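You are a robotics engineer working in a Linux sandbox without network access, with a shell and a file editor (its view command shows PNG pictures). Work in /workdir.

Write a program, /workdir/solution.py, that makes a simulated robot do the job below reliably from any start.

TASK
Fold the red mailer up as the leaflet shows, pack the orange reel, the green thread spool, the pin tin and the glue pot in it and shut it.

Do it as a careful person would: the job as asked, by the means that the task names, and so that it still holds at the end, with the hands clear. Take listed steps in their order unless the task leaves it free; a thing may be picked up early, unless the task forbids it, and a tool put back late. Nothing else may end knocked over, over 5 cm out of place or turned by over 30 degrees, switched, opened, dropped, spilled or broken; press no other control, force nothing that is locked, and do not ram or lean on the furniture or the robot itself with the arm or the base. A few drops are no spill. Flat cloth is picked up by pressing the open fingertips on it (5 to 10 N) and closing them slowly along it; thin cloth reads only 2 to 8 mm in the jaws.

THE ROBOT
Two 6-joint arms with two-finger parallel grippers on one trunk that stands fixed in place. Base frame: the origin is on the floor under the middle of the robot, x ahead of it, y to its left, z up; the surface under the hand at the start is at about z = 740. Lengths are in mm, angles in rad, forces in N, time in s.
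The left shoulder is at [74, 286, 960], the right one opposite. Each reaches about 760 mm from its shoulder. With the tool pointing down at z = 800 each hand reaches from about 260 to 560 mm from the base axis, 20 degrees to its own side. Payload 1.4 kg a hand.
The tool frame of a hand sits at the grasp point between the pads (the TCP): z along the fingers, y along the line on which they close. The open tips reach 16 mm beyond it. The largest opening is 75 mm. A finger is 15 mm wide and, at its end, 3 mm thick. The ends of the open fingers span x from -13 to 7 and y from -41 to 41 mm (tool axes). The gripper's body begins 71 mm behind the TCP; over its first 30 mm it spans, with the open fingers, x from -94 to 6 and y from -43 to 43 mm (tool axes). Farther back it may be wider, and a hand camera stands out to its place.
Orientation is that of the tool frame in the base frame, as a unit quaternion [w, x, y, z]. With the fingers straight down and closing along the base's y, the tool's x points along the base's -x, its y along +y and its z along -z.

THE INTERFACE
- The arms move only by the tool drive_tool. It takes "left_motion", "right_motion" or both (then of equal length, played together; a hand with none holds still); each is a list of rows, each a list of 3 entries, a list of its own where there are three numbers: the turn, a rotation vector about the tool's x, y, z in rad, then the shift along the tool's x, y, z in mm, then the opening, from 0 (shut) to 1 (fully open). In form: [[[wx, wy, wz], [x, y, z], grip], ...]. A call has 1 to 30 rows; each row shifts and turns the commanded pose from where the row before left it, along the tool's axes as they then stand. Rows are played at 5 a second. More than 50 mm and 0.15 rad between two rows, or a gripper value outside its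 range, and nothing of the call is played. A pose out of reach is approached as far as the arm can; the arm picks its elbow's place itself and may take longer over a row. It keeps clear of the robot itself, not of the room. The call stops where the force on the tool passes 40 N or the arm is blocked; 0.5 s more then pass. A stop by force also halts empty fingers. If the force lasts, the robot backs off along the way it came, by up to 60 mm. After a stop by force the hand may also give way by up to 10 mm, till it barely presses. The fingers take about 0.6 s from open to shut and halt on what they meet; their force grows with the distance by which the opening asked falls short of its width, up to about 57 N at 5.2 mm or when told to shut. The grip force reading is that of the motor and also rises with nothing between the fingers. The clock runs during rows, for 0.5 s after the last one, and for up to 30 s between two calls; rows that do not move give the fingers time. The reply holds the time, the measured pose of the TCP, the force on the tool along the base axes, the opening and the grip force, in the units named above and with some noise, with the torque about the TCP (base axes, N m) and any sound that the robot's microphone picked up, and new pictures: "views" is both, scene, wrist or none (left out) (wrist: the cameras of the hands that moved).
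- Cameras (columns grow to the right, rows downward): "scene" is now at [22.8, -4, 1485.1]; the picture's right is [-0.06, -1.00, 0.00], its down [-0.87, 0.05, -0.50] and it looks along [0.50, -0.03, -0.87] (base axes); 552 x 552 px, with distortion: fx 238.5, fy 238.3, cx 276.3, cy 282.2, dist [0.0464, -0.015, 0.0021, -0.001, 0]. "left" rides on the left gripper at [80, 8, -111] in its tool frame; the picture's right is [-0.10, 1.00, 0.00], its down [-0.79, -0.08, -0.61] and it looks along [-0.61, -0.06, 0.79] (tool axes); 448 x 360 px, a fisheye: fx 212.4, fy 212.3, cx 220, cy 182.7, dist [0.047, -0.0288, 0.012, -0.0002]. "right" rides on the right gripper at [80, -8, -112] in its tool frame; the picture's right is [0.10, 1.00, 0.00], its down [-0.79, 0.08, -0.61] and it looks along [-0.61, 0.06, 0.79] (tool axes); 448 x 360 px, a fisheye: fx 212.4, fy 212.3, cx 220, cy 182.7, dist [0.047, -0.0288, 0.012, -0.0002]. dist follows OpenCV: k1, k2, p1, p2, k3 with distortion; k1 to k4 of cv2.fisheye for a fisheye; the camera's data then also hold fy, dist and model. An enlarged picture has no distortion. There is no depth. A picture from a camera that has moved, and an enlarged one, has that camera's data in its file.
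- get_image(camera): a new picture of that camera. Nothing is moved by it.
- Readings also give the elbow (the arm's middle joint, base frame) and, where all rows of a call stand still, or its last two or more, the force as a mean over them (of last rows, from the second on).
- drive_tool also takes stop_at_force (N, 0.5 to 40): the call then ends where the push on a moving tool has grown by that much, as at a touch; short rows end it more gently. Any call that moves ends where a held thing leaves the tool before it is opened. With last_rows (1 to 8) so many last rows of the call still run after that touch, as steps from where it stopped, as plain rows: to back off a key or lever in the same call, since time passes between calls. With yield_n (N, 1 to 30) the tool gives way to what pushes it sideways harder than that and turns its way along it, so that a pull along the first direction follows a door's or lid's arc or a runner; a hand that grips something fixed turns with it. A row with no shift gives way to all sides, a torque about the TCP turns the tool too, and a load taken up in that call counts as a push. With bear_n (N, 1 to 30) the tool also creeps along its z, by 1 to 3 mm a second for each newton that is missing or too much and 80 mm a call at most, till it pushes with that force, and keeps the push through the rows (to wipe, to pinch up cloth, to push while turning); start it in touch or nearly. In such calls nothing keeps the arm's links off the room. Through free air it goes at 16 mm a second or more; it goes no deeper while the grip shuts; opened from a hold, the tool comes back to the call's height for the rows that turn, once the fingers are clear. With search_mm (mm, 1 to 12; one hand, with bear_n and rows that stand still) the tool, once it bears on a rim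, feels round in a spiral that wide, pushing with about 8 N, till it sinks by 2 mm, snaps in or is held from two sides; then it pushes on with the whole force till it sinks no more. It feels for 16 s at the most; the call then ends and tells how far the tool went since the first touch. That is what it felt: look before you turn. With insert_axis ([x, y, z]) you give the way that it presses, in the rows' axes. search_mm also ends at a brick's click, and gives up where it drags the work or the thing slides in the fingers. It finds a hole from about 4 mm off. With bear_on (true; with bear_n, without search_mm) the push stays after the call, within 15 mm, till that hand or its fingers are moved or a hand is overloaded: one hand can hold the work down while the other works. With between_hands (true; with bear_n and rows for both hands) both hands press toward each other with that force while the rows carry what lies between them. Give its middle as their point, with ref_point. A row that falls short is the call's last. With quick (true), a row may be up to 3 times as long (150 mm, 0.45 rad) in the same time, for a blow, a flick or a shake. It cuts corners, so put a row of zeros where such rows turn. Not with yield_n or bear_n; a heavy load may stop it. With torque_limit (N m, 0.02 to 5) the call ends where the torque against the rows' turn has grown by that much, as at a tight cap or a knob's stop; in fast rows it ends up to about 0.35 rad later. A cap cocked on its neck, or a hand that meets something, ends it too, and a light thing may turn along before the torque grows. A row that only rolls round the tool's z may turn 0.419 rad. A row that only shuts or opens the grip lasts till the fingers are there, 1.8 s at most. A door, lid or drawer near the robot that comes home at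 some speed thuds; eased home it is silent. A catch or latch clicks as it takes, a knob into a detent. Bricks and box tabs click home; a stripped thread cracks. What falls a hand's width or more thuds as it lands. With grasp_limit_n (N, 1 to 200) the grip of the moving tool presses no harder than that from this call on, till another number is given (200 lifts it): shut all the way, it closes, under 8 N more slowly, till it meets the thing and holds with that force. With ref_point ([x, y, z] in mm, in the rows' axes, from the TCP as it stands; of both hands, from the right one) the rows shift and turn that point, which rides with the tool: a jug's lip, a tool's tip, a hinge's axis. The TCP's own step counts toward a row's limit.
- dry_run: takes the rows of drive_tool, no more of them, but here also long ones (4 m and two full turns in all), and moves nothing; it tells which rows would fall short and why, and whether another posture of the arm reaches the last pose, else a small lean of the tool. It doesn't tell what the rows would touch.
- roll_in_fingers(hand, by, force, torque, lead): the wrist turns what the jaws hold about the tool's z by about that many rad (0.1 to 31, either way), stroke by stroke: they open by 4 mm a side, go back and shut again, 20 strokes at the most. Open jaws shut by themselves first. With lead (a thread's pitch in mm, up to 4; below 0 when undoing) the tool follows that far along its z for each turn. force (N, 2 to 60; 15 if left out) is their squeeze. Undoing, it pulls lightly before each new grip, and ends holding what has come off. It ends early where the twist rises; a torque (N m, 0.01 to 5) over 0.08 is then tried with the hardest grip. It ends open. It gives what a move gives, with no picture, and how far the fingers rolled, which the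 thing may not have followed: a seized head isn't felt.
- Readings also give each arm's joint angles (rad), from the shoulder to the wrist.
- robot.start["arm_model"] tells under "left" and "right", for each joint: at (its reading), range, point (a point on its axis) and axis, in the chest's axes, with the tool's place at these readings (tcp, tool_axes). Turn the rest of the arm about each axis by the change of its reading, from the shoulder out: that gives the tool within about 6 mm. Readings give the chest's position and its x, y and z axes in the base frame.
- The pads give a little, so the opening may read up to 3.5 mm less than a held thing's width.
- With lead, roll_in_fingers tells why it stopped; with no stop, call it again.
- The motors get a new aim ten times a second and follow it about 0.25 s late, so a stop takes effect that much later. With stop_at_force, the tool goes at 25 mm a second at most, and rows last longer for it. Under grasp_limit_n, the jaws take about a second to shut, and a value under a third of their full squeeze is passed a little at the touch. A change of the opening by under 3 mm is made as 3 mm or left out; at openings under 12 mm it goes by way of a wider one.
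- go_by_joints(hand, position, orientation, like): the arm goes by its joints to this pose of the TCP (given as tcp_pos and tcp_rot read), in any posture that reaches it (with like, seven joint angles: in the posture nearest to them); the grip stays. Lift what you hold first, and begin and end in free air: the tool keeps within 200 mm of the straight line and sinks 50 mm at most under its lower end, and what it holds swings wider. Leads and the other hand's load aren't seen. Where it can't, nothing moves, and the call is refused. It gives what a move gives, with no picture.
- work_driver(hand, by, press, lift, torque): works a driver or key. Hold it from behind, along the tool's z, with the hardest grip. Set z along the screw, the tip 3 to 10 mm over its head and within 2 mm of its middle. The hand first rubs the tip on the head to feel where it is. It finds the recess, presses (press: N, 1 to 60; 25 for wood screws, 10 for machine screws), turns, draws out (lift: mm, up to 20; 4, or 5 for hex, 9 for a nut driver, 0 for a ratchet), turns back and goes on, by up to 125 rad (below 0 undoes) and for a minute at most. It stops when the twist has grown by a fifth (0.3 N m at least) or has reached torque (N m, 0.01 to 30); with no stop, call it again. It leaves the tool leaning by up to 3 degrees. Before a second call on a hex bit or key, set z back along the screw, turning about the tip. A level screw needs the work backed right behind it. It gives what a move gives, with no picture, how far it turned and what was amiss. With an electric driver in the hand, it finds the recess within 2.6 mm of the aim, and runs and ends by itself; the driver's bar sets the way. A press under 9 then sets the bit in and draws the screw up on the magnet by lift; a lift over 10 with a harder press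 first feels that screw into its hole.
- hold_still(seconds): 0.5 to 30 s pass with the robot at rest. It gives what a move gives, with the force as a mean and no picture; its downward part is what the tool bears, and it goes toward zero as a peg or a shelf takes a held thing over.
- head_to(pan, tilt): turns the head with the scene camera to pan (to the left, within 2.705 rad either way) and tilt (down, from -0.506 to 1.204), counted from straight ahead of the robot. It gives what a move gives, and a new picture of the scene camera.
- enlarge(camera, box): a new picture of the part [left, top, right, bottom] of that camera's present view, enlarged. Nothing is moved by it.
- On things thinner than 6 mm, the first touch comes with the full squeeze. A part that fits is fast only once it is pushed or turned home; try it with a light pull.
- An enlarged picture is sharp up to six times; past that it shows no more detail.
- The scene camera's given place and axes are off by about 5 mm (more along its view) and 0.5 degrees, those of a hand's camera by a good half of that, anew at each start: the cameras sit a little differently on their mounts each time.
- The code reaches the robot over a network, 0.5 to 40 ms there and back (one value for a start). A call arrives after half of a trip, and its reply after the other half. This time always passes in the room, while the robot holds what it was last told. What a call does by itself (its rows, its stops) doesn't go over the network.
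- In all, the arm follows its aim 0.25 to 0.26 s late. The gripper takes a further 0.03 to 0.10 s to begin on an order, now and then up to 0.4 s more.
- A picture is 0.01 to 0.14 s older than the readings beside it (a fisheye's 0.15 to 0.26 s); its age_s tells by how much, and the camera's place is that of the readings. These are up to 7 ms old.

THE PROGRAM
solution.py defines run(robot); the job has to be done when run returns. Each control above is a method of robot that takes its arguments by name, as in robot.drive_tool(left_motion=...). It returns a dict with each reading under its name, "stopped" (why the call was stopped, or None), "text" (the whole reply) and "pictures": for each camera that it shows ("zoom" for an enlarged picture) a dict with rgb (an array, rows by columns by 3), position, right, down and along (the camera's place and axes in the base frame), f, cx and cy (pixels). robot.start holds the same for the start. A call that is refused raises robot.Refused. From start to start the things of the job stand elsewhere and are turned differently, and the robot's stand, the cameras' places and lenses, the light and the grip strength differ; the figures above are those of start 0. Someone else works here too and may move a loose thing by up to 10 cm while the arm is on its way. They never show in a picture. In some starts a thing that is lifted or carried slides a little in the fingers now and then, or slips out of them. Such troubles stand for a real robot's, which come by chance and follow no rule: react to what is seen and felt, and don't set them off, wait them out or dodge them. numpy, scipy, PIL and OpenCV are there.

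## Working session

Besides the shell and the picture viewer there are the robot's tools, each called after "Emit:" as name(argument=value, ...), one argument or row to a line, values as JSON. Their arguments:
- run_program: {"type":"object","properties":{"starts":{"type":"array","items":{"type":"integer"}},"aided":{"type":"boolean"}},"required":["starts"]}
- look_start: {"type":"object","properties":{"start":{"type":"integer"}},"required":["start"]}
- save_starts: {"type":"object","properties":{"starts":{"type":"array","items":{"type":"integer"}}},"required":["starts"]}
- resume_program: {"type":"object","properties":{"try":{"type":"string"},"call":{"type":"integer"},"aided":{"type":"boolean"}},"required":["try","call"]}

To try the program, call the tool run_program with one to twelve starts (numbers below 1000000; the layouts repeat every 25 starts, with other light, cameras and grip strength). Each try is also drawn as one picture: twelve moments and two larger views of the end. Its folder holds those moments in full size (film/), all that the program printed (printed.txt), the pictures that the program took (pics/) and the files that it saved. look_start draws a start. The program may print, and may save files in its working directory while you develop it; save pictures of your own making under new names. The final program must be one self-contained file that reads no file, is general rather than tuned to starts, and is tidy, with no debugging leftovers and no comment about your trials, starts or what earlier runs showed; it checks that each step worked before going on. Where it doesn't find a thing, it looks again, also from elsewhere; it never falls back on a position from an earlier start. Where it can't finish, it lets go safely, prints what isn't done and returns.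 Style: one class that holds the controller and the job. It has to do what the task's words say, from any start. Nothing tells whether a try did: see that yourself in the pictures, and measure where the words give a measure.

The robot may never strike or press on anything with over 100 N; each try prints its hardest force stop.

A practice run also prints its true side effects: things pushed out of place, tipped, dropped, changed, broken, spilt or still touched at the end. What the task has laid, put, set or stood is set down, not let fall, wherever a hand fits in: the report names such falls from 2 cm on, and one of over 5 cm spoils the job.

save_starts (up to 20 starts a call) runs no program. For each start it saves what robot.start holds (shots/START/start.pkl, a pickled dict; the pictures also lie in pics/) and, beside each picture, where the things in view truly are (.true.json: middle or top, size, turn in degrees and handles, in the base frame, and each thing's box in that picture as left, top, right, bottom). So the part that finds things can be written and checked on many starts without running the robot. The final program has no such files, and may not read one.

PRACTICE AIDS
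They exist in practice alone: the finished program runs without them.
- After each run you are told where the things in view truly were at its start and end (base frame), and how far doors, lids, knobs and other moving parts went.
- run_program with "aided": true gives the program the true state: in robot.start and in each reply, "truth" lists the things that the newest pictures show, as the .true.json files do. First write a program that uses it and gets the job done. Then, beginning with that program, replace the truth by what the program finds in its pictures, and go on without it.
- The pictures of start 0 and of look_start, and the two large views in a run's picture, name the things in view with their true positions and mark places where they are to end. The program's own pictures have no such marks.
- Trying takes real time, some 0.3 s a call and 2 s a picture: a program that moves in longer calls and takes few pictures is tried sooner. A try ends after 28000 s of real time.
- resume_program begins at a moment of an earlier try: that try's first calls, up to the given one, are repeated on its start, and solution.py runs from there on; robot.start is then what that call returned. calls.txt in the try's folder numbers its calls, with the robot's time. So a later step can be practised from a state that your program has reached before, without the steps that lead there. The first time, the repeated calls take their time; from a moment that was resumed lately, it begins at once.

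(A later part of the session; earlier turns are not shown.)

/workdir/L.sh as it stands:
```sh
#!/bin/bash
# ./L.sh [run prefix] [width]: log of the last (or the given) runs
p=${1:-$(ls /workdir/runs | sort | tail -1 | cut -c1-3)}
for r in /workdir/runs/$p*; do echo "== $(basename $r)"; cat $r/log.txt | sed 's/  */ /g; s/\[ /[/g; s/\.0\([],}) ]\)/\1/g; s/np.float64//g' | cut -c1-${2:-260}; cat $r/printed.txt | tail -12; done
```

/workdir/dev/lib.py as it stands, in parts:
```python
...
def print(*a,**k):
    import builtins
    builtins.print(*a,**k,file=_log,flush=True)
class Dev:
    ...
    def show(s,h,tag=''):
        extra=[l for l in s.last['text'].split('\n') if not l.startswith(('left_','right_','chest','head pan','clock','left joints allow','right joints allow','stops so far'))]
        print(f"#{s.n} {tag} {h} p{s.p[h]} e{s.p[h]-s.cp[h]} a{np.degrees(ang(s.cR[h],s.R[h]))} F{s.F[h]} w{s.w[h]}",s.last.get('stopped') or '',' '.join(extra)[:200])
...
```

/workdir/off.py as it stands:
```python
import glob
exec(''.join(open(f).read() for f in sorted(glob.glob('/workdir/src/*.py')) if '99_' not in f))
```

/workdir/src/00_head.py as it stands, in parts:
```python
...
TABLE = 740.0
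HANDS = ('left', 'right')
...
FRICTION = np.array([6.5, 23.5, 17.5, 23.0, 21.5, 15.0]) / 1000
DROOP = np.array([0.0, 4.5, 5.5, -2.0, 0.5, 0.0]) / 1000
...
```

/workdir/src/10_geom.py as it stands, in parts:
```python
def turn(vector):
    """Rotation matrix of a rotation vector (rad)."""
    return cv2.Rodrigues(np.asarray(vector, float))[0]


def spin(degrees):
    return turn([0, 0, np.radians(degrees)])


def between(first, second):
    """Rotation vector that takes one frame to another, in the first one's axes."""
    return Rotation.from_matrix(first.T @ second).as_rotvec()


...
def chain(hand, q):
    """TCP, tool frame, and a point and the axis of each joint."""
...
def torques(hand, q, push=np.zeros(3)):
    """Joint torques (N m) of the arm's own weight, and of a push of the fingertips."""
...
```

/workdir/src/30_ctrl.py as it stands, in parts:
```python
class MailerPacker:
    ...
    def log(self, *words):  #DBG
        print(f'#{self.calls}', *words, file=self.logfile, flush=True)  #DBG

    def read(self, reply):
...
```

Emit:
run_program(
  starts=[0,2,13,20],
  aided=true,
)

```text
start 0: the program ran to its end; ended at 203 s after 105 calls; force stops 0; side effects: none; picture: runs/014_start0/film.png
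truly, at the start (base frame, mm): red mailer middle [451.0, -97.0, 741.0], turned -70.0 degrees; orange reel middle [391.0, 200.0, 748.0], turned 45.0 degrees; red mailer inside top [455.0, -96.0, 743.0], turned -70.0 degrees; green thread spool middle [435.0, 292.0, 753.0], turned -106.0 degrees; pin tin middle [441.0, -368.0, 748.0], turned -40.0 degrees; glue pot middle [523.0, -369.0, 753.0], turned 74.0 degrees; red mailer front wall middle [370.0, -126.0, 741.0], turned to 0.0 degrees (shut 90.0, open 0.0); red mailer right front ear middle [410.0, -234.0, 741.0], turned to -0.0 degrees (shut 90.0, open 0.0); red mailer left front ear middle [332.0, -18.0, 741.0], turned to -0.0 degrees (shut 90.0, open 0.0); red mailer left inner wall middle [387.0, 80.0, 741.0], turned to 0.0 degrees (shut 90.0, open 0.0); red mailer left wall top middle [398.0, 50.0, 741.0], turned to 0.0 degrees (shut 90.0, open 0.0); red mailer right outer wall middle [493.0, -213.0, 741.0], turned to -0.0 degrees (shut 90.0, open 0.0); red mailer left outer wall middle [409.0, 19.0, 741.0], turned to -0.0 degrees (shut 90.0, open 0.0); red mailer right wall top middle [504.0, -243.0, 741.0], turned to 0.0 degrees (shut 90.0, open 0.0); red mailer right inner wall middle [515.0, -274.0, 741.0], turned to 0.0 degrees (shut 90.0, open 0.0); red mailer back wall middle [532.0, -68.0, 741.0], turned to -0.0 degrees (shut 90.0, open 0.0)
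truly, at the end (base frame, mm): red mailer middle [451.0, -97.0, 742.0], turned -70.0 degrees; orange reel middle [391.0, 200.0, 748.0], turned 45.0 degrees; red mailer inside top [455.0, -96.0, 743.0], turned -70.0 degrees; green thread spool middle [435.0, 292.0, 753.0], turned -106.0 degrees; pin tin middle [441.0, -368.0, 748.0], turned -40.0 degrees; glue pot middle [523.0, -369.0, 753.0], turned 74.0 degrees; leaflet middle [637.0, 404.0, 873.0], turned -89.0 degrees; red mailer right front ear middle [411.0, -234.0, 742.0], turned to 0.0 degrees (shut 90.0, open 0.0); red mailer right inner wall middle [515.0, -274.0, 742.0], turned to -0.0 degrees (shut 90.0, open 0.0); red mailer right wall top middle [504.0, -243.0, 742.0], turned to -0.0 degrees (shut 90.0, open 0.0); red mailer right outer wall middle [493.0, -213.0, 742.0], turned to 0.0 degrees (shut 90.0, open 0.0)
truly, parts that move: red mailer front wall turns from 90 (shut) to 0 (open) degrees: 0 at the start, 0 to 0.1 on the way, 0 at the end; red mailer right front ear turns from 90 (shut) to 0 (open) degrees: -0 at the start, -0 to -0 on the way, 0 at the end; red mailer left front ear turns from 90 (shut) to 0 (open) degrees: -0 at the start, -0 to -0 on the way, 0 at the end; red mailer left inner wall turns from 90 (shut) to 0 (open) degrees: 0 at the start, 0 to 0.4 on the way, 0.4 at the end; red mailer left wall top turns from 90 (shut) to 0 (open) degrees: 0 at the start, -0.3 to 1.2 on the way, -0.3 at the end; red mailer right outer wall turns from 90 (shut) to 0 (open) degrees: -0 at the start, -0 to -0 on the way, 0 at the end; red mailer left outer wall turns from 90 (shut) to 0 (open) degrees: -0 at the start, -0.1 to 0.1 on the way, 0.1 at the end; red mailer right wall top turns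 from 90 (shut) to 0 (open) degrees: 0 at the start, 0 to 0 on the way, -0 at the end

start 2: the program ran to its end; ended at 187 s after 105 calls; force stops 0; side effects: none; picture: runs/014_start2/film.png
truly, at the start (base frame, mm): red mailer middle [475.0, -39.0, 741.0], turned 80.0 degrees; orange reel middle [267.0, 203.0, 748.0], turned -173.0 degrees; red mailer inside top [471.0, -38.0, 743.0], turned 80.0 degrees; green thread spool middle [379.0, 257.0, 753.0], turned 112.0 degrees; pin tin middle [363.0, -286.0, 748.0], turned 83.0 degrees; glue pot middle [577.0, -236.0, 753.0], turned 164.0 degrees; red mailer right lid wing middle [324.0, 93.0, 741.0], turned to 0.0 degrees (shut 90.0, open 0.0); red mailer right back ear middle [412.0, 89.0, 741.0], turned to 0.0 degrees (shut 90.0, open 0.0); red mailer left lid wing middle [288.0, -111.0, 741.0], turned to 0.0 degrees (shut 90.0, open 0.0); red mailer lid middle [307.0, -9.0, 741.0], turned to -0.0 degrees (shut 90.0, open 0.0); red mailer left back ear middle [372.0, -137.0, 741.0], turned to 0.0 degrees (shut 90.0, open 0.0); red mailer tuck flap middle [228.0, 5.0, 741.0], turned to -0.0 degrees (shut 90.0, open 0.0); red mailer back wall middle [390.0, -24.0, 741.0], turned to -0.0 degrees (shut 90.0, open 0.0); red mailer right outer wall middle [497.0, 82.0, 741.0], turned to -0.0 degrees (shut 90.0, open 0.0); red mailer right wall top middle [502.0, 114.0, 741.0], turned to 0.0 degrees (shut 90.0, open 0.0); red mailer left outer wall middle [454.0, -160.0, 741.0], turned to -0.0 degrees (shut 90.0, open 0.0)
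truly, at the end (base frame, mm): red mailer middle [475.0, -39.0, 742.0], turned 80.0 degrees; orange reel middle [267.0, 203.0, 748.0], turned -173.0 degrees; red mailer inside top [471.0, -38.0, 743.0], turned 80.0 degrees; green thread spool middle [379.0, 257.0, 753.0], turned 112.0 degrees; pin tin middle [363.0, -286.0, 748.0], turned 83.0 degrees; glue pot middle [577.0, -236.0, 753.0], turned 164.0 degrees; red mailer left inner wall middle [443.0, -224.0, 742.0], turned to -0.0 degrees (shut 90.0, open 0.0); red mailer left wall top middle [448.0, -193.0, 742.0], turned to 0.5 degrees (shut 90.0, open 0.0)
truly, parts that move: red mailer right lid wing turns from 90 (shut) to 0 (open) degrees: 0 at the start, 0 to 0.6 on the way, 0.6 at the end; red mailer right back ear turns from 90 (shut) to 0 (open) degrees: 0 at the start, -0.2 to 0.3 on the way, 0 at the end; red mailer left lid wing turns from 90 (shut) to 0 (open) degrees: 0 at the start, 0 to 0.5 on the way, 0.5 at the end; red mailer lid turns from 90 (shut) to 0 (open) degrees: -0 at the start, -0 to 0.1 on the way, 0.1 at the end; red mailer left back ear turns from 90 (shut) to 0 (open) degrees: 0 at the start, 0 to 0.4 on the way, 0 at the end; red mailer tuck flap turns from 90 (shut) to 0 (open) degrees: -0 at the start, -0 to -0 on the way, 0 at the end; red mailer back wall turns from 90 (shut) to 0 (open) degrees: -0 at the start, -0 to 0.1 on the way, 0 at the end; red mailer right outer wall turns from 90 (shut) to 0 (open) degrees: -0 at the start, -0 to -0 on the way, 0 at the end

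start 13: the program ran to its end; ended at 190 s after 105 calls; force stops 0; side effects: none; picture: runs/014_start13/film.png
truly, at the start (base frame, mm): red mailer middle [337.0, -34.0, 741.0], turned -105.0 degrees; orange reel middle [446.0, 334.0, 748.0], turned 167.0 degrees; red mailer inside top [340.0, -35.0, 743.0], turned -105.0 degrees; green thread spool middle [328.0, 351.0, 753.0], turned 114.0 degrees; pin tin middle [312.0, -332.0, 748.0], turned 51.0 degrees; glue pot middle [457.0, -304.0, 753.0], turned -109.0 degrees; red mailer left front ear middle [284.0, 98.0, 741.0], turned to -0.0 degrees (shut 90.0, open 0.0); red mailer front wall middle [254.0, -12.0, 741.0], turned to 0.0 degrees (shut 90.0, open 0.0); red mailer right front ear middle [225.0, -124.0, 741.0], turned to -0.0 degrees (shut 90.0, open 0.0); red mailer left outer wall middle [368.0, 84.0, 741.0], turned to -0.0 degrees (shut 90.0, open 0.0); red mailer right outer wall middle [305.0, -153.0, 741.0], turned to -0.0 degrees (shut 90.0, open 0.0); red mailer left wall top middle [377.0, 116.0, 741.0], turned to 0.0 degrees (shut 90.0, open 0.0); red mailer right wall top middle [296.0, -185.0, 741.0], turned to 0.0 degrees (shut 90.0, open 0.0); red mailer left inner wall middle [385.0, 147.0, 741.0], turned to 0.0 degrees (shut 90.0, open 0.0); red mailer right inner wall middle [288.0, -216.0, 741.0], turned to 0.0 degrees (shut 90.0, open 0.0); red mailer right back ear middle [389.0, -167.0, 741.0], turned to 0.0 degrees (shut 90.0, open 0.0)
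truly, at the end (base frame, mm): red mailer middle [337.0, -34.0, 742.0], turned -105.0 degrees; orange reel middle [446.0, 334.0, 748.0], turned 167.0 degrees; red mailer inside top [341.0, -35.0, 743.0], turned -105.0 degrees; green thread spool middle [328.0, 351.0, 753.0], turned 114.0 degrees; pin tin middle [312.0, -332.0, 748.0], turned 51.0 degrees; glue pot middle [457.0, -304.0, 753.0], turned -109.0 degrees; red mailer right inner wall middle [288.0, -216.0, 742.0], turned to -0.0 degrees (shut 90.0, open 0.0); red mailer right wall top middle [296.0, -185.0, 742.0], turned to -0.0 degrees (shut 90.0, open 0.0); red mailer right outer wall middle [305.0, -153.0, 742.0], turned to 0.0 degrees (shut 90.0, open 0.0); red mailer right back ear middle [389.0, -167.0, 742.0], turned to 0.0 degrees (shut 90.0, open 0.0); red mailer left inner wall middle [385.0, 147.0, 742.0], turned to -0.0 degrees (shut 90.0, open 0.0)
truly, parts that move: red mailer left front ear turns from 90 (shut) to 0 (open) degrees: -0 at the start, -0 to -0 on the way, 0 at the end; red mailer front wall turns from 90 (shut) to 0 (open) degrees: 0 at the start, 0 to 0 on the way, 0 at the end; red mailer right front ear turns from 90 (shut) to 0 (open) degrees: -0 at the start, -0 to -0 on the way, 0 at the end; red mailer left outer wall turns from 90 (shut) to 0 (open) degrees: -0 at the start, -0.1 to -0 on the way, -0 at the end; red mailer right outer wall turns from 90 (shut) to 0 (open) degrees: -0 at the start, -0 to -0 on the way, 0 at the end; red mailer left wall top turns from 90 (shut) to 0 (open) degrees: 0 at the start, 0 to 0.9 on the way, 0.9 at the end; red mailer right wall top turns from 90 (shut) to 0 (open) degrees: 0 at the start, 0 to 0 on the way, -0 at the end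; red mailer left inner wall turns from 90 (shut) to 0 (open) degrees: 0 at the start, 0 to 0 on the way, -0 at the end

start 20: the program ran to its end; ended at 178 s after 104 calls; force stops 0; side effects: none; picture: runs/014_start20/film.png
truly, at the start (base frame, mm): red mailer middle [521.0, 46.0, 741.0], turned 146.0 degrees; orange reel middle [313.0, 358.0, 748.0], turned 40.0 degrees; red mailer inside top [519.0, 42.0, 743.0], turned 146.0 degrees; green thread spool middle [298.0, 229.0, 753.0], turned -120.0 degrees; pin tin middle [404.0, -301.0, 748.0], turned -32.0 degrees; glue pot middle [549.0, -244.0, 753.0], turned 87.0 degrees; red mailer right inner wall middle [366.0, 151.0, 741.0], turned to 0.0 degrees (shut 90.0, open 0.0); red mailer right wall top middle [392.0, 133.0, 741.0], turned to 0.0 degrees (shut 90.0, open 0.0); red mailer right outer wall middle [419.0, 115.0, 741.0], turned to -0.0 degrees (shut 90.0, open 0.0); red mailer right back ear middle [379.0, 40.0, 741.0], turned to 0.0 degrees (shut 90.0, open 0.0); red mailer right lid wing middle [339.0, -38.0, 741.0], turned to 0.0 degrees (shut 90.0, open 0.0); red mailer right front ear middle [474.0, 180.0, 741.0], turned to -0.0 degrees (shut 90.0, open 0.0); red mailer tuck flap middle [380.0, -162.0, 741.0], turned to -0.0 degrees (shut 90.0, open 0.0); red mailer back wall middle [473.0, -26.0, 741.0], turned to -0.0 degrees (shut 90.0, open 0.0); red mailer lid middle [425.0, -95.0, 741.0], turned to -0.0 degrees (shut 90.0, open 0.0); red mailer front wall middle [569.0, 117.0, 741.0], turned to 0.0 degrees (shut 90.0, open 0.0)
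truly, at the end (base frame, mm): red mailer middle [521.0, 46.0, 742.0], turned 146.0 degrees; orange reel middle [313.0, 358.0, 748.0], turned 40.0 degrees; red mailer inside top [519.0, 42.0, 743.0], turned 146.0 degrees; green thread spool middle [298.0, 229.0, 753.0], turned -120.0 degrees; pin tin middle [404.0, -301.0, 748.0], turned -32.0 degrees; glue pot middle [549.0, -244.0, 753.0], turned 87.0 degrees; red mailer tuck flap middle [380.0, -162.0, 742.0], turned to 0.2 degrees (shut 90.0, open 0.0); red mailer right inner wall middle [366.0, 152.0, 742.0], turned to -0.0 degrees (shut 90.0, open 0.0); red mailer right front ear middle [474.0, 180.0, 742.0], turned to 0.0 degrees (shut 90.0, open 0.0)
truly, parts that move: red mailer right inner wall turns from 90 (shut) to 0 (open) degrees: 0 at the start, 0 to 0 on the way, -0 at the end; red mailer right wall top turns from 90 (shut) to 0 (open) degrees: 0 at the start, 0 to 0.8 on the way, 0.8 at the end; red mailer right outer wall turns from 90 (shut) to 0 (open) degrees: -0 at the start, -0.1 to -0 on the way, 0 at the end; red mailer right back ear turns from 90 (shut) to 0 (open) degrees: 0 at the start, 0 to 0.1 on the way, 0.1 at the end; red mailer right lid wing turns from 90 (shut) to 0 (open) degrees: 0 at the start, 0 to 0.3 on the way, 0.3 at the end; red mailer right front ear turns from 90 (shut) to 0 (open) degrees: -0 at the start, -0 to -0 on the way, 0 at the end; red mailer tuck flap turns from 90 (shut) to 0 (open) degrees: -0 at the start, -0 to 0.2 on the way, 0.2 at the end; red mailer back wall turns from 90 (shut) to 0 (open) degrees: -0 at the start, -0 to -0 on the way, -0 at the end
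```

```bash
cd /workdir; ./L.sh 014; cat > /tmp/a.py <<'E'
exec(open('off.py').read())
np.set_printoptions(precision=1)
import glob
rows=[]
for r in sorted(glob.glob('runs/014*')):
    D=pickle.load(open(r+'/log.pkl','rb'))
    for h in HANDS:
        T=[t for t in D['trace'] if t[1]==h]
        print(r,h,'first',[(1000*(t[2]-t[3]-FRICTION*t[4]+DROOP)).round() for t in T[:3]])
        T=[t for t in T[2:] if not t[5].any() and chain(h,t[3])[0][2]>790]
        E=np.array([1000*(t[2]-t[3]) for t in T]); W=np.array([t[4] for t in T]); G=np.array([torques(h,t[3])[0] for t in T])
        print('   fr',[round(float(np.median(E[W[:,j]>0,j])-np.median(E[W[:,j]<0,j]))/2,1) for j in range(6)],'mid',[round(float(np.median(E[W[:,j]>0,j])+np.median(E[W[:,j]<0,j]))/2,1) for j in range(6)])
        rows+=[(h,e,w,g) for e,w,g in zip(E,W,G)]
for h in HANDS:
  E=np.array([r[1] for r in rows if r[0]==h]);W=np.array([r[2] for r in rows if r[0]==h]);G=np.array([r[3] for r in rows if r[0]==h])
  for j in range(6):
    A=np.c_[W[:,j],np.ones(len(W)),G[:,j],W[:,j]*abs(G[:,j])]
    x=least_squares(lambda x:np.r_[A@x-E[:,j],x[2:]*.01],np.zeros(4),loss='soft_l1').x; r=A@x-E[:,j]
    print(h,j,x.round(2).tolist(),np.percentile(abs(r),[50,80,95]),G[:,j].min().round(1),G[:,j].max().round(1))
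E
python3 /tmp/a.py
```

```text
== 014_start0
#44 left [-120.4 -42.4] [(2, 13.8, 14.3), (5, 13, 19.1), (10, 12.1, 24.5), (15, 7.2, 27.5), (0, 13.8, 14.5)]
#54 left [-166.6 6.3] [(2, 4.1, 4.4), (5, 3.5, 8), (10, 3, 15.4), (15, 2.6, 19.8), (0, 4.2, 5.7)]
#58 !! margin ['right'] -0.31
#59 !! margin ['right'] -0.09
#92 right [-7.7 -83.4] [(2, 6.3, 12.2), (5, 6, 19.1), (10, 5.6, 23), (15, 2.3, 26.3), (0, 6.2, 11.9)]
#102 right [59. -75.7] [(2, 7.7, 10.5), (5, 7.6, 13.4), (10, 7.2, 18.9), (15, 6.6, 25), (0, 8, 8.1)]
== 014_start13
#43 left [-69.3 15.6] [(2, 11, 12.3), (5, 11, 14.2), (10, 9.6, 21), (15, 6.1, 26.3), (0, 11.1, 13.2)]
#53 left [-135.1 29. ] [(2, 5.3, 5.4), (5, 4.7, 10.8), (10, 3.7, 15.8), (15, 3.5, 21.1), (0, 5.4, 7.2)]
#92 right [46.6 46.6] [(2, 9.7, 13.6), (5, 9.5, 19.1), (10, 8.2, 23), (15, 5.2, 26.6), (0, 9.7, 13.7)]
#102 right [96.8 91.1] [(2, 7.8, 8.4), (5, 7.7, 13), (10, 6.5, 18.6), (15, 5.8, 23.5), (0, 8.1, 8)]
== 014_start2
#44 left [57.2 116.7] [(2, 12.1, 13), (5, 12.1, 15.8), (10, 10.9, 24), (15, 8.6, 25.3), (0, 12.3, 15)]
#54 left [121.5 97.6] [(2, 6.4, 6.9), (5, 5.4, 9.5), (10, 3.6, 16.3), (15, 3.1, 21.1), (0, 5.9, 6.5)]
#92 right [-61. 95.9] [(2, 13.4, 16.9), (5, 12.2, 20.4), (10, 11.2, 28.1), (15, 6.5, 29.8), (0, 13.1, 20.1)]
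#102 right [-114.9 55.9] [(2, 8.6, 8.5), (5, 8.1, 11.9), (10, 6.9, 19.4), (15, 6.1, 23.5), (0, 8.5, 8.6)]
== 014_start20
#43 left [138. 65.4] [(2, 12.6, 15.4), (5, 11.7, 19.1), (10, 10.9, 23.2), (15, 6.8, 28.2), (0, 13, 15)]
#53 left [146.7 -1.1] [(2, 8.1, 7.6), (5, 7.2, 11.1), (10, 6.1, 16.2), (15, 5, 21.5), (0, 8.4, 7.7)]
#91 right [70.9 164.9] [(2, 18, 17.9), (5, 17.4, 19.8), (10, 15.9, 25), (15, 9.7, 27.9), (0, 18.6, 17.5)]
#101 right [12.5 197.8] [(2, 6.2, 8.3), (5, 5.3, 11.3), (10, 3.5, 16.1), (15, 2.2, 21.4), (0, 6.3, 6.8)]
runs/014_start0 left first [array([ 4.,  7., -2., -3., -1., -2.]), array([ -4.,  11., -12.,   4.,   3.,  -3.]), array([ 2., -5., 12., -5.,  3., -0.])]
   fr [4.4, 29.0, 14.9, 24.6, 20.7, 14.6] mid [0.1, -1.2, -5.3, 1.5, -1.5, -1.7]
runs/014_start0 right first [array([-1., -3.,  4., -3., -8., -0.]), array([-9.,  5., -1.,  2., -8., -8.]), array([-3.,  2., -6.,  4., -8., -0.])]
   fr [4.0, 26.1, 20.8, 22.2, 18.7, 15.4] mid [1.2, -3.2, -4.8, 2.1, -1.0, -0.9]
runs/014_start13 left first [array([4., 0., 7., 2., 3., 1.]), array([-5.,  8.,  0., -1.,  6.,  2.]), array([ 2.,  2.,  4., -3.,  6., -6.])]
   fr [3.4, 26.4, 13.9, 20.6, 17.9, 12.1] mid [0.4, -3.2, -3.6, 1.2, 1.0, -1.0]
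runs/014_start13 right first [array([ 6., -5.,  6.,  5., -5.,  1.]), array([-4.,  6., -4.,  8., -5.,  1.]), array([ 4.,  4., -1., -1., -5.,  1.])]
   fr [4.1, 23.6, 13.4, 16.5, 20.3, 13.4] mid [1.7, -0.1, -4.1, 1.4, -0.3, 1.0]
runs/014_start2 left first [array([ 7.,  4., -2.,  4.,  6.,  3.]), array([-4.,  4., -3., -1., 10., -1.]), array([ 4.,  5., -2.,  2., 10.,  1.])]
   fr [4.3, 27.5, 14.2, 25.0, 13.6, 17.5] mid [1.3, -4.3, 0.6, -1.8, 1.4, -1.6]
runs/014_start2 right first [array([  2.,  11.,   1.,  -5., -12.,   3.]), array([ -4.,   1.,  17., -15., -12.,   1.]), array([  1.,   7.,  -5.,  -0., -12.,  -0.])]
   fr [5.5, 28.5, 18.4, 25.1, 18.0, 14.4] mid [-0.3, -0.4, -4.6, 1.1, -1.1, 0.3]
runs/014_start20 left first [array([-2.,  5., -2., -7.,  5.,  5.]), array([-4.,  4.,  4., -1.,  8.,  6.]), array([ 0.,  5.,  0., -5.,  6., -6.])]
   fr [7.1, 27.2, 15.8, 19.0, 18.4, 10.8] mid [0.7, -2.8, -3.3, -1.2, -1.1, -1.1]
runs/014_start20 right first [array([ 8., 12., -1., 16., -8.,  3.]), array([ -6.,  13., -10.,   6.,  -8.,  -1.]), array([  6.,   4.,  11.,  -8., -12.,   3.])]
   fr [3.6, 24.3, 15.2, 16.3, 17.1, 12.9] mid [1.1, 0.2, -4.8, 0.6, 0.5, 2.5]
left 0 [4.49, 0.31, 0.0, 0.0] [2.6 5.1 7.2] 0.0 0.0
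left 1 [2.54, -3.06, -0.06, 2.64] [ 3.3  6.3 10.2] 4.2 12.9
left 2 [15.48, 12.25, -3.15, -0.1] [ 3.1  8.4 19.8] 3.8 5.8
left 3 [20.29, 1.07, -0.6, 4.88] [ 3.6  6.3 12.7] -0.4 0.8
left 4 [16.95, 0.45, -5.64, 4.62] [2.3 4.5 9.8] -0.3 0.3
left 5 [13.16, -1.5, 0.0, 0.0] [2.7 5.1 8.4] -0.0 0.0
right 0 [4.4, 0.67, 0.0, 0.0] [2.4 5.8 7.8] 0.0 0.0
right 1 [9.25, 0.5, -0.47, 2.03] [2.4 5.9 9. ] 3.0 12.5
right 2 [-2.0, 8.17, -2.72, 3.73] [ 5.   7.8 14.8] 4.0 5.4
right 3 [20.24, 1.21, 2.24, -1.53] [ 4.2  7.4 11.3] -0.4 1.0
right 4 [18.39, -0.41, -6.99, -0.12] [1.8 3.4 9.5] -0.3 0.3
right 5 [13.86, 0.68, 0.0, 0.0] [2.2 4.5 7.6] -0.0 0.0
```

```bash
cd /workdir; cat > /tmp/a.py <<'E'
exec(open('off.py').read())
from PIL import Image
ims=[]
for r in sorted(glob.glob('runs/014*'))[:3]:
    D=pickle.load(open(r+'/log.pkl','rb'))
    ims.append(np.vstack([cv2.resize(D['tips'][h][0]['rgb'],(480,390)) for h in HANDS]))
    c=D['tips']['left'][0]; print({k:(v if k!='rgb' else v.shape) for k,v in c.items()})
Image.fromarray(np.hstack(ims)).save('pics/m1.png')
E
python3 /tmp/a.py
```

```text
{'position': array([ 235.6,  465.4, 1083.9]), 'right': array([-0.7,  0.7, -0. ]), 'down': array([0.6, 0.6, 0.6]), 'along': array([ 0.4,  0.4, -0.8]), 'f': 548.9, 'cx': 223.8, 'cy': 246.5, 'age_s': 0.239, 'rgb': (448, 448, 3)}
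{'position': array([ 233.9,  463.1, 1084. ]), 'right': array([-0.7,  0.7, -0. ]), 'down': array([0.6, 0.6, 0.6]), 'along': array([ 0.4,  0.4, -0.8]), 'f': 548.9, 'cx': 223.8, 'cy': 246.5, 'age_s': 0.259, 'rgb': (448, 448, 3)}
{'position': array([ 233.6,  466.1, 1083.6]), 'right': array([-0.7,  0.7, -0. ]), 'down': array([0.6, 0.6, 0.6]), 'along': array([ 0.4,  0.4, -0.8]), 'f': 548.9, 'cx': 223.8, 'cy': 246.5, 'age_s': 0.19, 'rgb': (448, 448, 3)}
```

View /workdir/pics/m1.png

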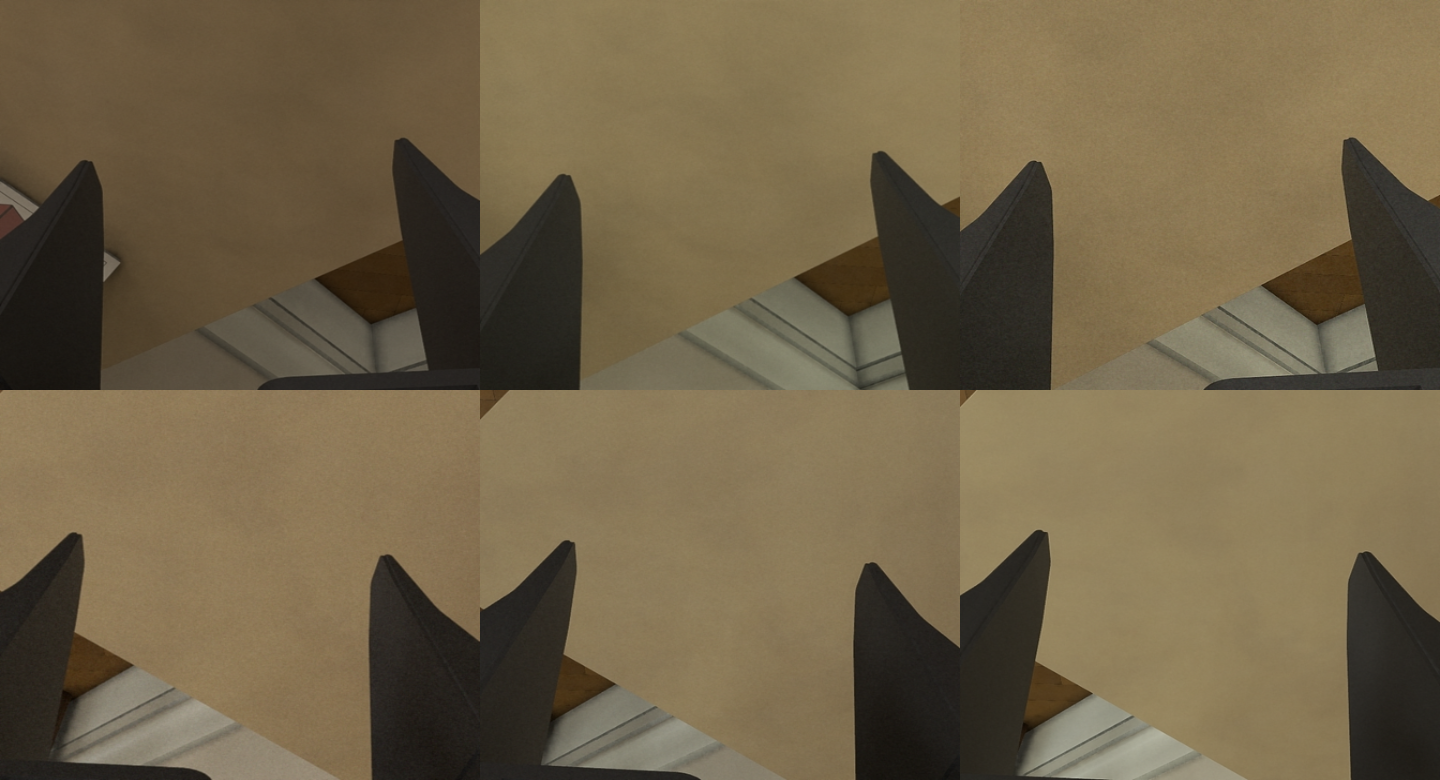

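```bash
cd /workdir; cat > src/20_vis.py <<'E'

def camera(picture):
    """A picture with its camera as the robot gives it."""
    left, _, right = np.linalg.svd(np.column_stack([picture['right'], picture['down'], picture['along']]))
    return SimpleNamespace(rgb=picture['rgb'], place=np.array(picture['position'], float), axes=left @ right,
                           focal=np.array([picture['f'], picture.get('fy', picture['f'])]),
                           centre=np.array([picture['cx'], picture['cy']]),
                           dist=picture.get('dist'), fisheye=picture.get('model') == 'fisheye')


def placed(view, place, axes):
    return SimpleNamespace(**{**vars(view), 'place': place, 'axes': axes})


def nudged(view, change):
    """The view with its camera shifted (mm) and turned (rad) along the base axes."""
    return placed(view, view.place + change[:3], turn(change[3:]) @ view.axes)


def project(view, points):
    local = (np.asarray(points, float) - view.place) @ view.axes
    if view.fisheye:
        radius = np.linalg.norm(local[..., :2], axis=-1, keepdims=True) + 1e-9
        angle = np.minimum(np.arctan2(radius, local[..., 2:]), 1.6)
        flat = local[..., :2] / radius * angle * np.polyval([*view.dist[::-1], 1], angle ** 2)
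    else:
        flat = local[..., :2] / np.maximum(local[..., 2:], 1)
        if view.dist is not None:
            k1, k2, p1, p2, k3 = view.dist
            square = (flat ** 2).sum(-1, keepdims=True)
            flat = flat * (np.polyval([k3, k2, k1, 1], square) + 2 * flat @ [[p2], [p1]]) + square * [p2, p1]
    return view.centre + view.focal * flat


def ray(view, pixels):
    """Directions in the base frame in which the pixels look."""
    flat = (np.asarray(pixels, float) - view.centre) / view.focal
    if view.fisheye:
        radius = angle = np.linalg.norm(flat, axis=-1, keepdims=True) + 1e-9
        for _ in range(6):
            angle = radius / np.polyval([*view.dist[::-1], 1], angle ** 2)
        return np.concatenate([flat / radius * np.sin(angle), np.cos(angle)], -1) @ view.axes.T
    for _ in range(1 if view.dist is None else 6):
        way = np.concatenate([flat, np.ones_like(flat[..., :1])], -1) @ view.axes.T
        flat = flat - (project(view, view.place + 100 * way) - pixels) / view.focal
    return way


def on_level(view, pixels, height):
    """The points at this height over the table that the pixels show."""
    way = ray(view, pixels)
    return view.place + way * (TABLE + height - view.place[2]) / np.minimum(way[..., 2:], -1e-6)


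def sample(image, pixels):
    return cv2.remap(image, pixels[..., 0].astype('f4'), pixels[..., 1].astype('f4'), cv2.INTER_LINEAR)


def redness(view):
    smooth = cv2.GaussianBlur(view.rgb.astype('f4'), (0, 0), 0.7)
    return (smooth[..., 0] - smooth[..., 1]) / (smooth[..., 0] + smooth[..., 1] + 8), smooth[..., 1].copy()


def find_edges(view, points, outward, reach):
    """Where the card's outline crosses the normals through these points: pixels, normals and which were found."""
    red, green = redness(view)
    pixels = project(view, points)
    along = project(view, points + np.cross(outward, [0, 0, 1])) - pixels
    normals = along[:, ::-1] * [1, -1] / (np.linalg.norm(along, axis=1, keepdims=True) + 1e-9)
    normals *= np.sign(((project(view, points + outward) - pixels) * normals).sum(1, keepdims=True))
    steps = np.arange(-reach - 4, reach + 4.01, 0.5)
    lines = pixels[:, None] + steps[None, :, None] * normals[:, None]
    card, light = sample(red, lines), sample(green, lines)
    valid = (card[:, :-8] > 0.28) & (card[:, 8:] < 0.2) & (light[:, 8:] > 1.6 * light[:, :-8])
    rise = np.maximum(light[:, 5:-3] - light[:, 3:-5], 0)
    score = rise * valid * np.exp(-0.5 * (steps[4:-4] / reach) ** 2)
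    weight = rise ** 2 * (np.abs(np.arange(rise.shape[1]) - score.argmax(1)[:, None]) <= 3) + 1e-9
    return pixels + (weight @ steps[4:-4] / weight.sum(1))[:, None] * normals, normals, score.max(1) > 0


def align_camera(view, points, outward, spread, reaches=(24, 16, 10, 6, 4, 3, 3)):
    """The camera moved so that the given outline fits its picture, and the share of the outline that does."""
    change = np.zeros(6)
    for reach in reaches:
        edges, normals, found = find_edges(nudged(view, change), points, outward, reach)

        def misfit(trial):
            offsets = (project(nudged(view, trial), points[found]) - edges[found]) * normals[found]
            return np.r_[offsets.sum(1), trial / spread]

        change = least_squares(misfit, change, loss='soft_l1', f_scale=max(0.5, reach / 8), x_scale=spread).x
    return nudged(view, change), (np.abs(misfit(change)[:-6]) < 1).sum() / len(points)


def find_apex(view, guess):
    """The top of the dark fingertip near a pixel of an enlarged hand picture."""
    left, top = np.maximum(guess.astype(int) - 45, 0)
    patch = cv2.GaussianBlur(view.rgb[top:top + 100, left:left + 90, 0].astype('f4'), (0, 0), 0.8)
    dark, light = np.percentile(patch[-15:], 10), np.median(patch[:40])
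    _, labels, stats, _ = cv2.connectedComponentsWithStats((patch < (dark + light) / 2).astype('u1'))
    if light < 1.4 * dark or len(stats) < 2:
        return None
    rows, columns = np.nonzero(labels == 1 + stats[1:, cv2.CC_STAT_AREA].argmax())
    return np.array([left + columns[rows <= rows.min() + 3].mean(), top + rows.min()]) if rows.min() > 2 else None

E
cat > src/05_box.py <<'E'
# The flat blank: the right half of its outline, from the notch in the front wall to the middle of the tuck flap.
HALF_OUTLINE = [(0, -104), (7.8, -107), (11, -115), (90.5, -115), (90.5, -112.5), (118, -111), (142.5, -96),
                (142.5, -62), (140, -58), (153, -57.5), (153, -54), (217, -51), (217, 51), (153, 54), (153, 58),
                (140, 58), (142.5, 63), (142.5, 98), (118, 112), (90.5, 113), (84, 116), (100, 124), (116, 140),
                (126, 156), (132, 167), (132, 201), (82, 219), (82, 225), (76.5, 225), (76.5, 260), (74.1, 269),
                (67.5, 275.6), (58.5, 278), (0, 278)]
OUTLINE = np.array(HALF_OUTLINE + [(-x, y) for x, y in HALF_OUTLINE[-2:0:-1]], float)
CARD = 3.0

E
cat >> src/10_geom.py <<'E'

def along_edges(polygon, spacing=4.0):
    """Points along the longer edges of a flat polygon that runs anticlockwise, and the outward normal at each."""
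    points, normals = [], []
    for first, second in zip(polygon, np.roll(polygon, -1, 0)):
        length = np.linalg.norm(second - first)
        if length >= 12:
            way = (second - first) / length
            for distance in np.linspace(3, length - 3, int(length / spacing)):
                points.append([*(first + distance * way), 0])
                normals.append([way[1], -way[0], 0])
    return np.array(points), np.array(normals)

E
cat > /tmp/a.py <<'E'
exec(open('off.py').read())
P2,N2=along_edges(OUTLINE); out={}
for r in sorted(glob.glob('runs/014*')):
    D=pickle.load(open(r+'/log.pkl','rb')); m=D['T']['red mailer'];B=spin(m['yaw']);c=np.array(m['centre']);c[2]=743
    P=P2@B.T+c;N=N2@B.T; L=[]
    z=camera(D['z']); z2,sh=align_camera(z,P,N,np.array([5,5,5,.01,.01,.01])); print(r,'scene',z2.place-z.place,np.degrees(between(z.axes,z2.axes)),round(sh,2))
    shs=[]
    for x in D['log']:
        if x['pic'] is not None:
            v=camera(x['pic']); v2,sh=align_camera(v,P,N,np.array([10,10,10,.1,.1,.1])); shs.append(round(float(sh),2))
            p,R=x['read']; x.update(cam=(v2.place,v2.axes),mount=(R.T@(v.place-p),R.T@v.axes),sh=sh)
        x['has']=x.pop('pic') is not None; L.append(x)
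    print(shs); tips={}
    for h in HANDS:
        pic,(p,R),w=D['tips'][h]; v=camera(pic); v=placed(v,R.T@(v.place-p),R.T@v.axes); rays=[]
        for f in (-1,1):
            a=find_apex(v,project(v,[5,f*39.5,16])); d=ray(v,a); rays.append(d/np.linalg.norm(d)); print(h,w,v.place,v.place+d*(16-v.place[2])/d[2],end=' ')
        print(); tips[h]=(v.place,rays)
    out[r]=(L,tips)
pickle.dump(out,open('dev/cal2.pkl','wb'))
E
python3 /tmp/a.py
```

```text
runs/014_start0 scene [-4.7  1.1  9.6] [-0.2  0.2 -0.1] 0.98
[0.87, 0.57, 0.59, 0.67, 0.85, 0.63, 0.8, 0.59, 0.64, 0.7, 0.6, 0.86, 0.55, 0.53, 0.65, 0.65, 0.43, 0.67, 0.65, 0.54, 0.58, 0.49, 0.82, 0.78, 0.43, 0.72, 0.76, 0.63, 0.51, 0.49, 0.66, 0.66]
left 75.0 [  80.4    6.5 -112.5] [  6.5 -40.   16. ] left 75.0 [  80.4    6.5 -112.5] [ 6.9 39.6 16. ] 
right 75.0 [  79.2   -7.1 -111.6] [  4.3 -40.5  16. ] right 75.0 [  79.2   -7.1 -111.6] [ 4.2 37.8 16. ] 
runs/014_start13 scene [18.4  3.4 -7.5] [-0.1 -0.7  0.3] 0.98
[0.5, 0.45, 0.66, 0.75, 0.65, 0.73, 0.71, 0.67, 0.58, 0.58, 0.87, 0.59, 0.61, 0.63, 0.46, 0.46, 0.69, 0.56, 0.42, 0.69, 0.63, 0.52, 0.5, 0.62, 0.48, 0.62, 0.65, 0.5, 0.55, 0.54, 0.49, 0.49]
left 75.0 [  81.6    7.6 -112.4] [  3.  -40.7  16. ] left 75.0 [  81.6    7.6 -112.4] [ 3.6 40.1 16. ] 
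right 75.0 [  79.4   -8.6 -111.7] [  1.7 -39.3  16. ] right 75.0 [  79.4   -8.6 -111.7] [ 1.5 38.  16. ] 
runs/014_start2 scene [ 7.9 -0.9  5.6] [-0.5 -0.2  0.3] 0.89
[0.81, 0.49, 0.6, 0.61, 0.64, 0.79, 0.63, 0.54, 0.69, 0.66, 0.63, 0.45, 0.5, 0.5, 0.45, 0.46, 0.75, 0.64, 0.67, 0.67, 0.62, 0.6, 0.57, 0.64, 0.69, 0.73, 0.59, 0.8, 0.45, 0.45, 0.54, 0.52]
left 74.9 [  78.9    8.3 -112.4] [  5.5 -40.8  16. ] left 74.9 [  78.9    8.3 -112.4] [ 6.2 38.6 16. ] 
right 74.9 [  81.3   -7.6 -111.7] [  7.5 -39.7  16. ] right 74.9 [  81.3   -7.6 -111.7] [ 8.  41.7 16. ] 
runs/014_start20 scene [ 4.7  0.8 -0.8] [-1.1  0.5  0. ] 0.94
[0.58, 0.67, 0.85, 0.63, 0.66, 0.58, 0.73, 0.62, 0.78, 0.7, 0.53, 0.54, 0.63, 0.62, 0.62, 0.6, 0.64, 0.75, 0.65, 0.64, 0.63, 0.18, 0.67, 0.8, 0.83, 0.73, 0.8, 0.68, 0.49, 0.48, 0.58, 0.59]
left 74.9 [  80.     7.6 -110.2] [  6.3 -41.   16. ] left 74.9 [  80.     7.6 -110.2] [ 6.  33.1 16. ] 
right 74.9 [  79.2   -8.8 -112. ] [  2.6 -46.9  16. ] right 74.9 [  79.2   -8.8 -112. ] [ 2.1 36.  16. ] 
```

```bash
cd /workdir; cat > /tmp/b.py <<'E'
exec(open('off.py').read())
np.set_printoptions(precision=2)
out=pickle.load(open('dev/cal2.pkl','rb'))
sets=[(r,h,[x for x in L if x['h']==h and x['has'] and x['sh']>.3],tips[h],[x for x in L if x['h']==h and x['push'].any()]) for r,(L,tips) in out.items() for h in HANDS]
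for s in sets:
    for x in s[2]+s[4]: x['g'],x['ld']=torques(s[1],x['q'],x['push'])
def pose(h,x,z,G):
    return chain(h,x['q']+z+G[6:12]*x['g']-G[:6]*x['way'])[:2]
def fun(v,parts=False):
    G=v[:14]; R_=[];pr=[G[:6]/.02,G[6:12]/.01,[(G[12]-5)/.5,(G[13]-39.5)/.3]]
    for i,(r,h,L,(cp,rays),_) in enumerate(sets):
        z=v[14+12*i:20+12*i]; m=v[20+12*i:26+12*i]; rr=[]
        for x in L:
            if x['push'].any(): continue
            p,R=pose(h,x,z,G); mp,mR=x['mount']; mp=mp+m[:3]; mR=turn(m[3:])@mR
            R2=x['cam'][1]@mR.T; p2=x['cam'][0]-R2@mp
            rr.append(np.r_[p2+16*R2[:,2]-p-16*R[:,2],200*R@between(R,R2)])
        R_.append(np.array(rr))
        for f,d in zip((-1,1),rays): pr.append(np.cross(np.array([G[12],f*G[13],16])-cp-m[:3],turn(m[3:])@d)/.15)
        pr+=[z/.06,m[:3]/4,m[3:]/.005]
    if parts: return R_
    return np.concatenate([r.ravel() for r in R_]+pr)
v0=np.zeros(14+12*len(sets)); v0[12:14]=5,39.5
s=least_squares(fun,v0,x_scale='jac',max_nfev=15); v=s.x; G=v[:14]
print('bl',np.degrees(G[:6]),'flex',np.degrees(G[6:12]),'apex',G[12:])
for i,((r,h,L,_,Pz),res) in enumerate(zip(sets,fun(v,True))):
    z=v[14+12*i:20+12*i]; m=v[20+12*i:26+12*i]
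    print(r[9:],h,np.degrees(z),m[:3],np.degrees(m[3:]),'res',res.std(0).round(1))
    o=[]
    for x in Pz:
        p,R=pose(h,x,z,G); t=p+16*R[:,2]; e=f"{-x['push'][2]}:{t[2]-740:.1f}"
        if x['has']:
            mp,mR=x['mount']; mp=mp+m[:3]; mR=turn(m[3:])@mR; R2=x['cam'][1]@mR.T; t2=x['cam'][0]-R2@mp+16*R2[:,2]; e+=f"(cam {t2[2]-740:.1f} dxy{(t2-t)[:2].round(0)})"
        o.append(e)
    print('     ',*o)
E
time python3 /tmp/b.py
```

```text
bl [0.19 0.27 0.12 0.26 0.18 0.24] flex [ 0.    0.17 -0.24  0.34  0.07  0.  ] apex [ 4.96 39.34]
start0 left [-1.17 -2.67  2.93 -0.78 -2.37  2.36] [-1.97  0.53  0.97] [ 0.07 -0.12  0.18] res [1.7 1.1 2.4 0.7 0.9 0.7]
      2:10.2(cam 5.6 dxy[ 1. -1.]) 5:9.4 10:8.8 15:3.9(cam 5.7 dxy[ 7. -4.]) 2:5.9(cam 4.8 dxy[4. 2.]) 5:5.3 10:4.8 15:4.4(cam 4.2 dxy[5. 1.])
start0 right [ 1.56 -4.15  5.01 -4.7   1.38  1.16] [ 2.37  0.77 -0.87] [ 0.06 -0.43 -0.88] res [6.4 5.9 6.5 3.7 3.3 0.7]
      2:5.5(cam 6.7 dxy[6. 6.]) 5:5.3 10:4.8 15:1.6(cam 6.5 dxy[10.  9.]) 2:4.5(cam 3.9 dxy[ 4. -2.]) 5:4.4 10:4.0 15:3.4(cam 3.8 dxy[ 5. -1.])
start13 left [-0.39 -2.48  2.73 -1.49 -0.32  0.93] [-0.26 -0.66  2.48] [-0.37  0.15  0.05] res [1.3 0.9 1.6 0.5 1.1 0.8]
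      2:7.1(cam 4.9 dxy[ 1. -0.]) 5:7.2 10:5.9 15:2.5(cam 5.2 dxy[ 7. -2.]) 2:3.7(cam 4.4 dxy[1. 1.]) 5:3.1 10:2.1 15:1.8(cam 3.5 dxy[ 2. -1.])
start13 right [ 1.24 -2.53  2.29 -1.98  1.61  0.37] [ 4.37  1.13 -2.15] [ 0.29  0.06 -0.09] res [1.1 1.6 1.  1.1 0.9 0.6]
      2:6.9(cam 7.0 dxy[ 2. -0.]) 5:6.6 10:5.2 15:2.2(cam 6.9 dxy[6. 3.]) 2:3.8(cam 5.6 dxy[-1. -2.]) 5:3.7 10:2.5 15:1.7(cam 5.4 dxy[-0. -1.])
start2 left [ 0.07 -1.29  0.38  1.03  0.59  1.81] [-1.16  0.49  1.72] [-0.27 -0.26  0.05] res [1.1 1.5 1.6 0.8 1.2 0.5]
      2:6.8(cam 7.2 dxy[0. 1.]) 5:6.9 10:5.6 15:3.4(cam 7.0 dxy[ 4. -2.]) 2:4.7(cam 6.0 dxy[1. 2.]) 5:3.6 10:1.8 15:1.3(cam 5.1 dxy[3. 1.])
start2 right [ 0.25 -2.03  1.6  -0.31  0.85 -0.93] [-4.54 -0.28  4.16] [ 0.07 -0.2   0.24] res [0.9 0.6 1.3 0.9 1.  0.4]
      2:8.5(cam 5.4 dxy[ 2. -0.]) 5:7.4 10:6.3 15:1.5(cam 5.3 dxy[8. 5.]) 2:4.9(cam 5.3 dxy[1. 0.]) 5:4.4 10:3.2 15:2.4(cam 4.5 dxy[2. 2.])
start20 left [ 0.49 -0.54 -0.73  2.42  3.03 -1.54] [ 3.7   3.29 -8.15] [-0.34  0.03 -0.41] res [1.3 2.5 2.4 0.7 0.7 0.7]
      2:4.3(cam 3.1 dxy[1. 2.]) 5:3.3 10:2.4 15:-1.6(cam 3.0 dxy[ 5. -2.]) 2:3.2(cam 5.1 dxy[-1. -3.]) 5:2.2 10:1.2 15:0.0(cam 4.8 dxy[ 0. -5.])
start20 right [-2.17  1.01 -2.79  6.34  0.18  1.25] [-2.58  4.07  8.99] [-0.42 -0.14 -0.64] res [2.2 5.1 3.5 1.8 1.6 0.8]
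      2:5.3(cam 8.4 dxy[ 2. -3.]) 5:4.7 10:3.2 15:-2.9(cam 7.6 dxy[10. -1.]) 2:1.2(cam 7.3 dxy[4. 6.]) 5:0.3 10:-1.5 15:-2.9(cam 7.1 dxy[5. 6.])
real	0m9.526s
user	0m10.045s
sys	0m0.064s
```

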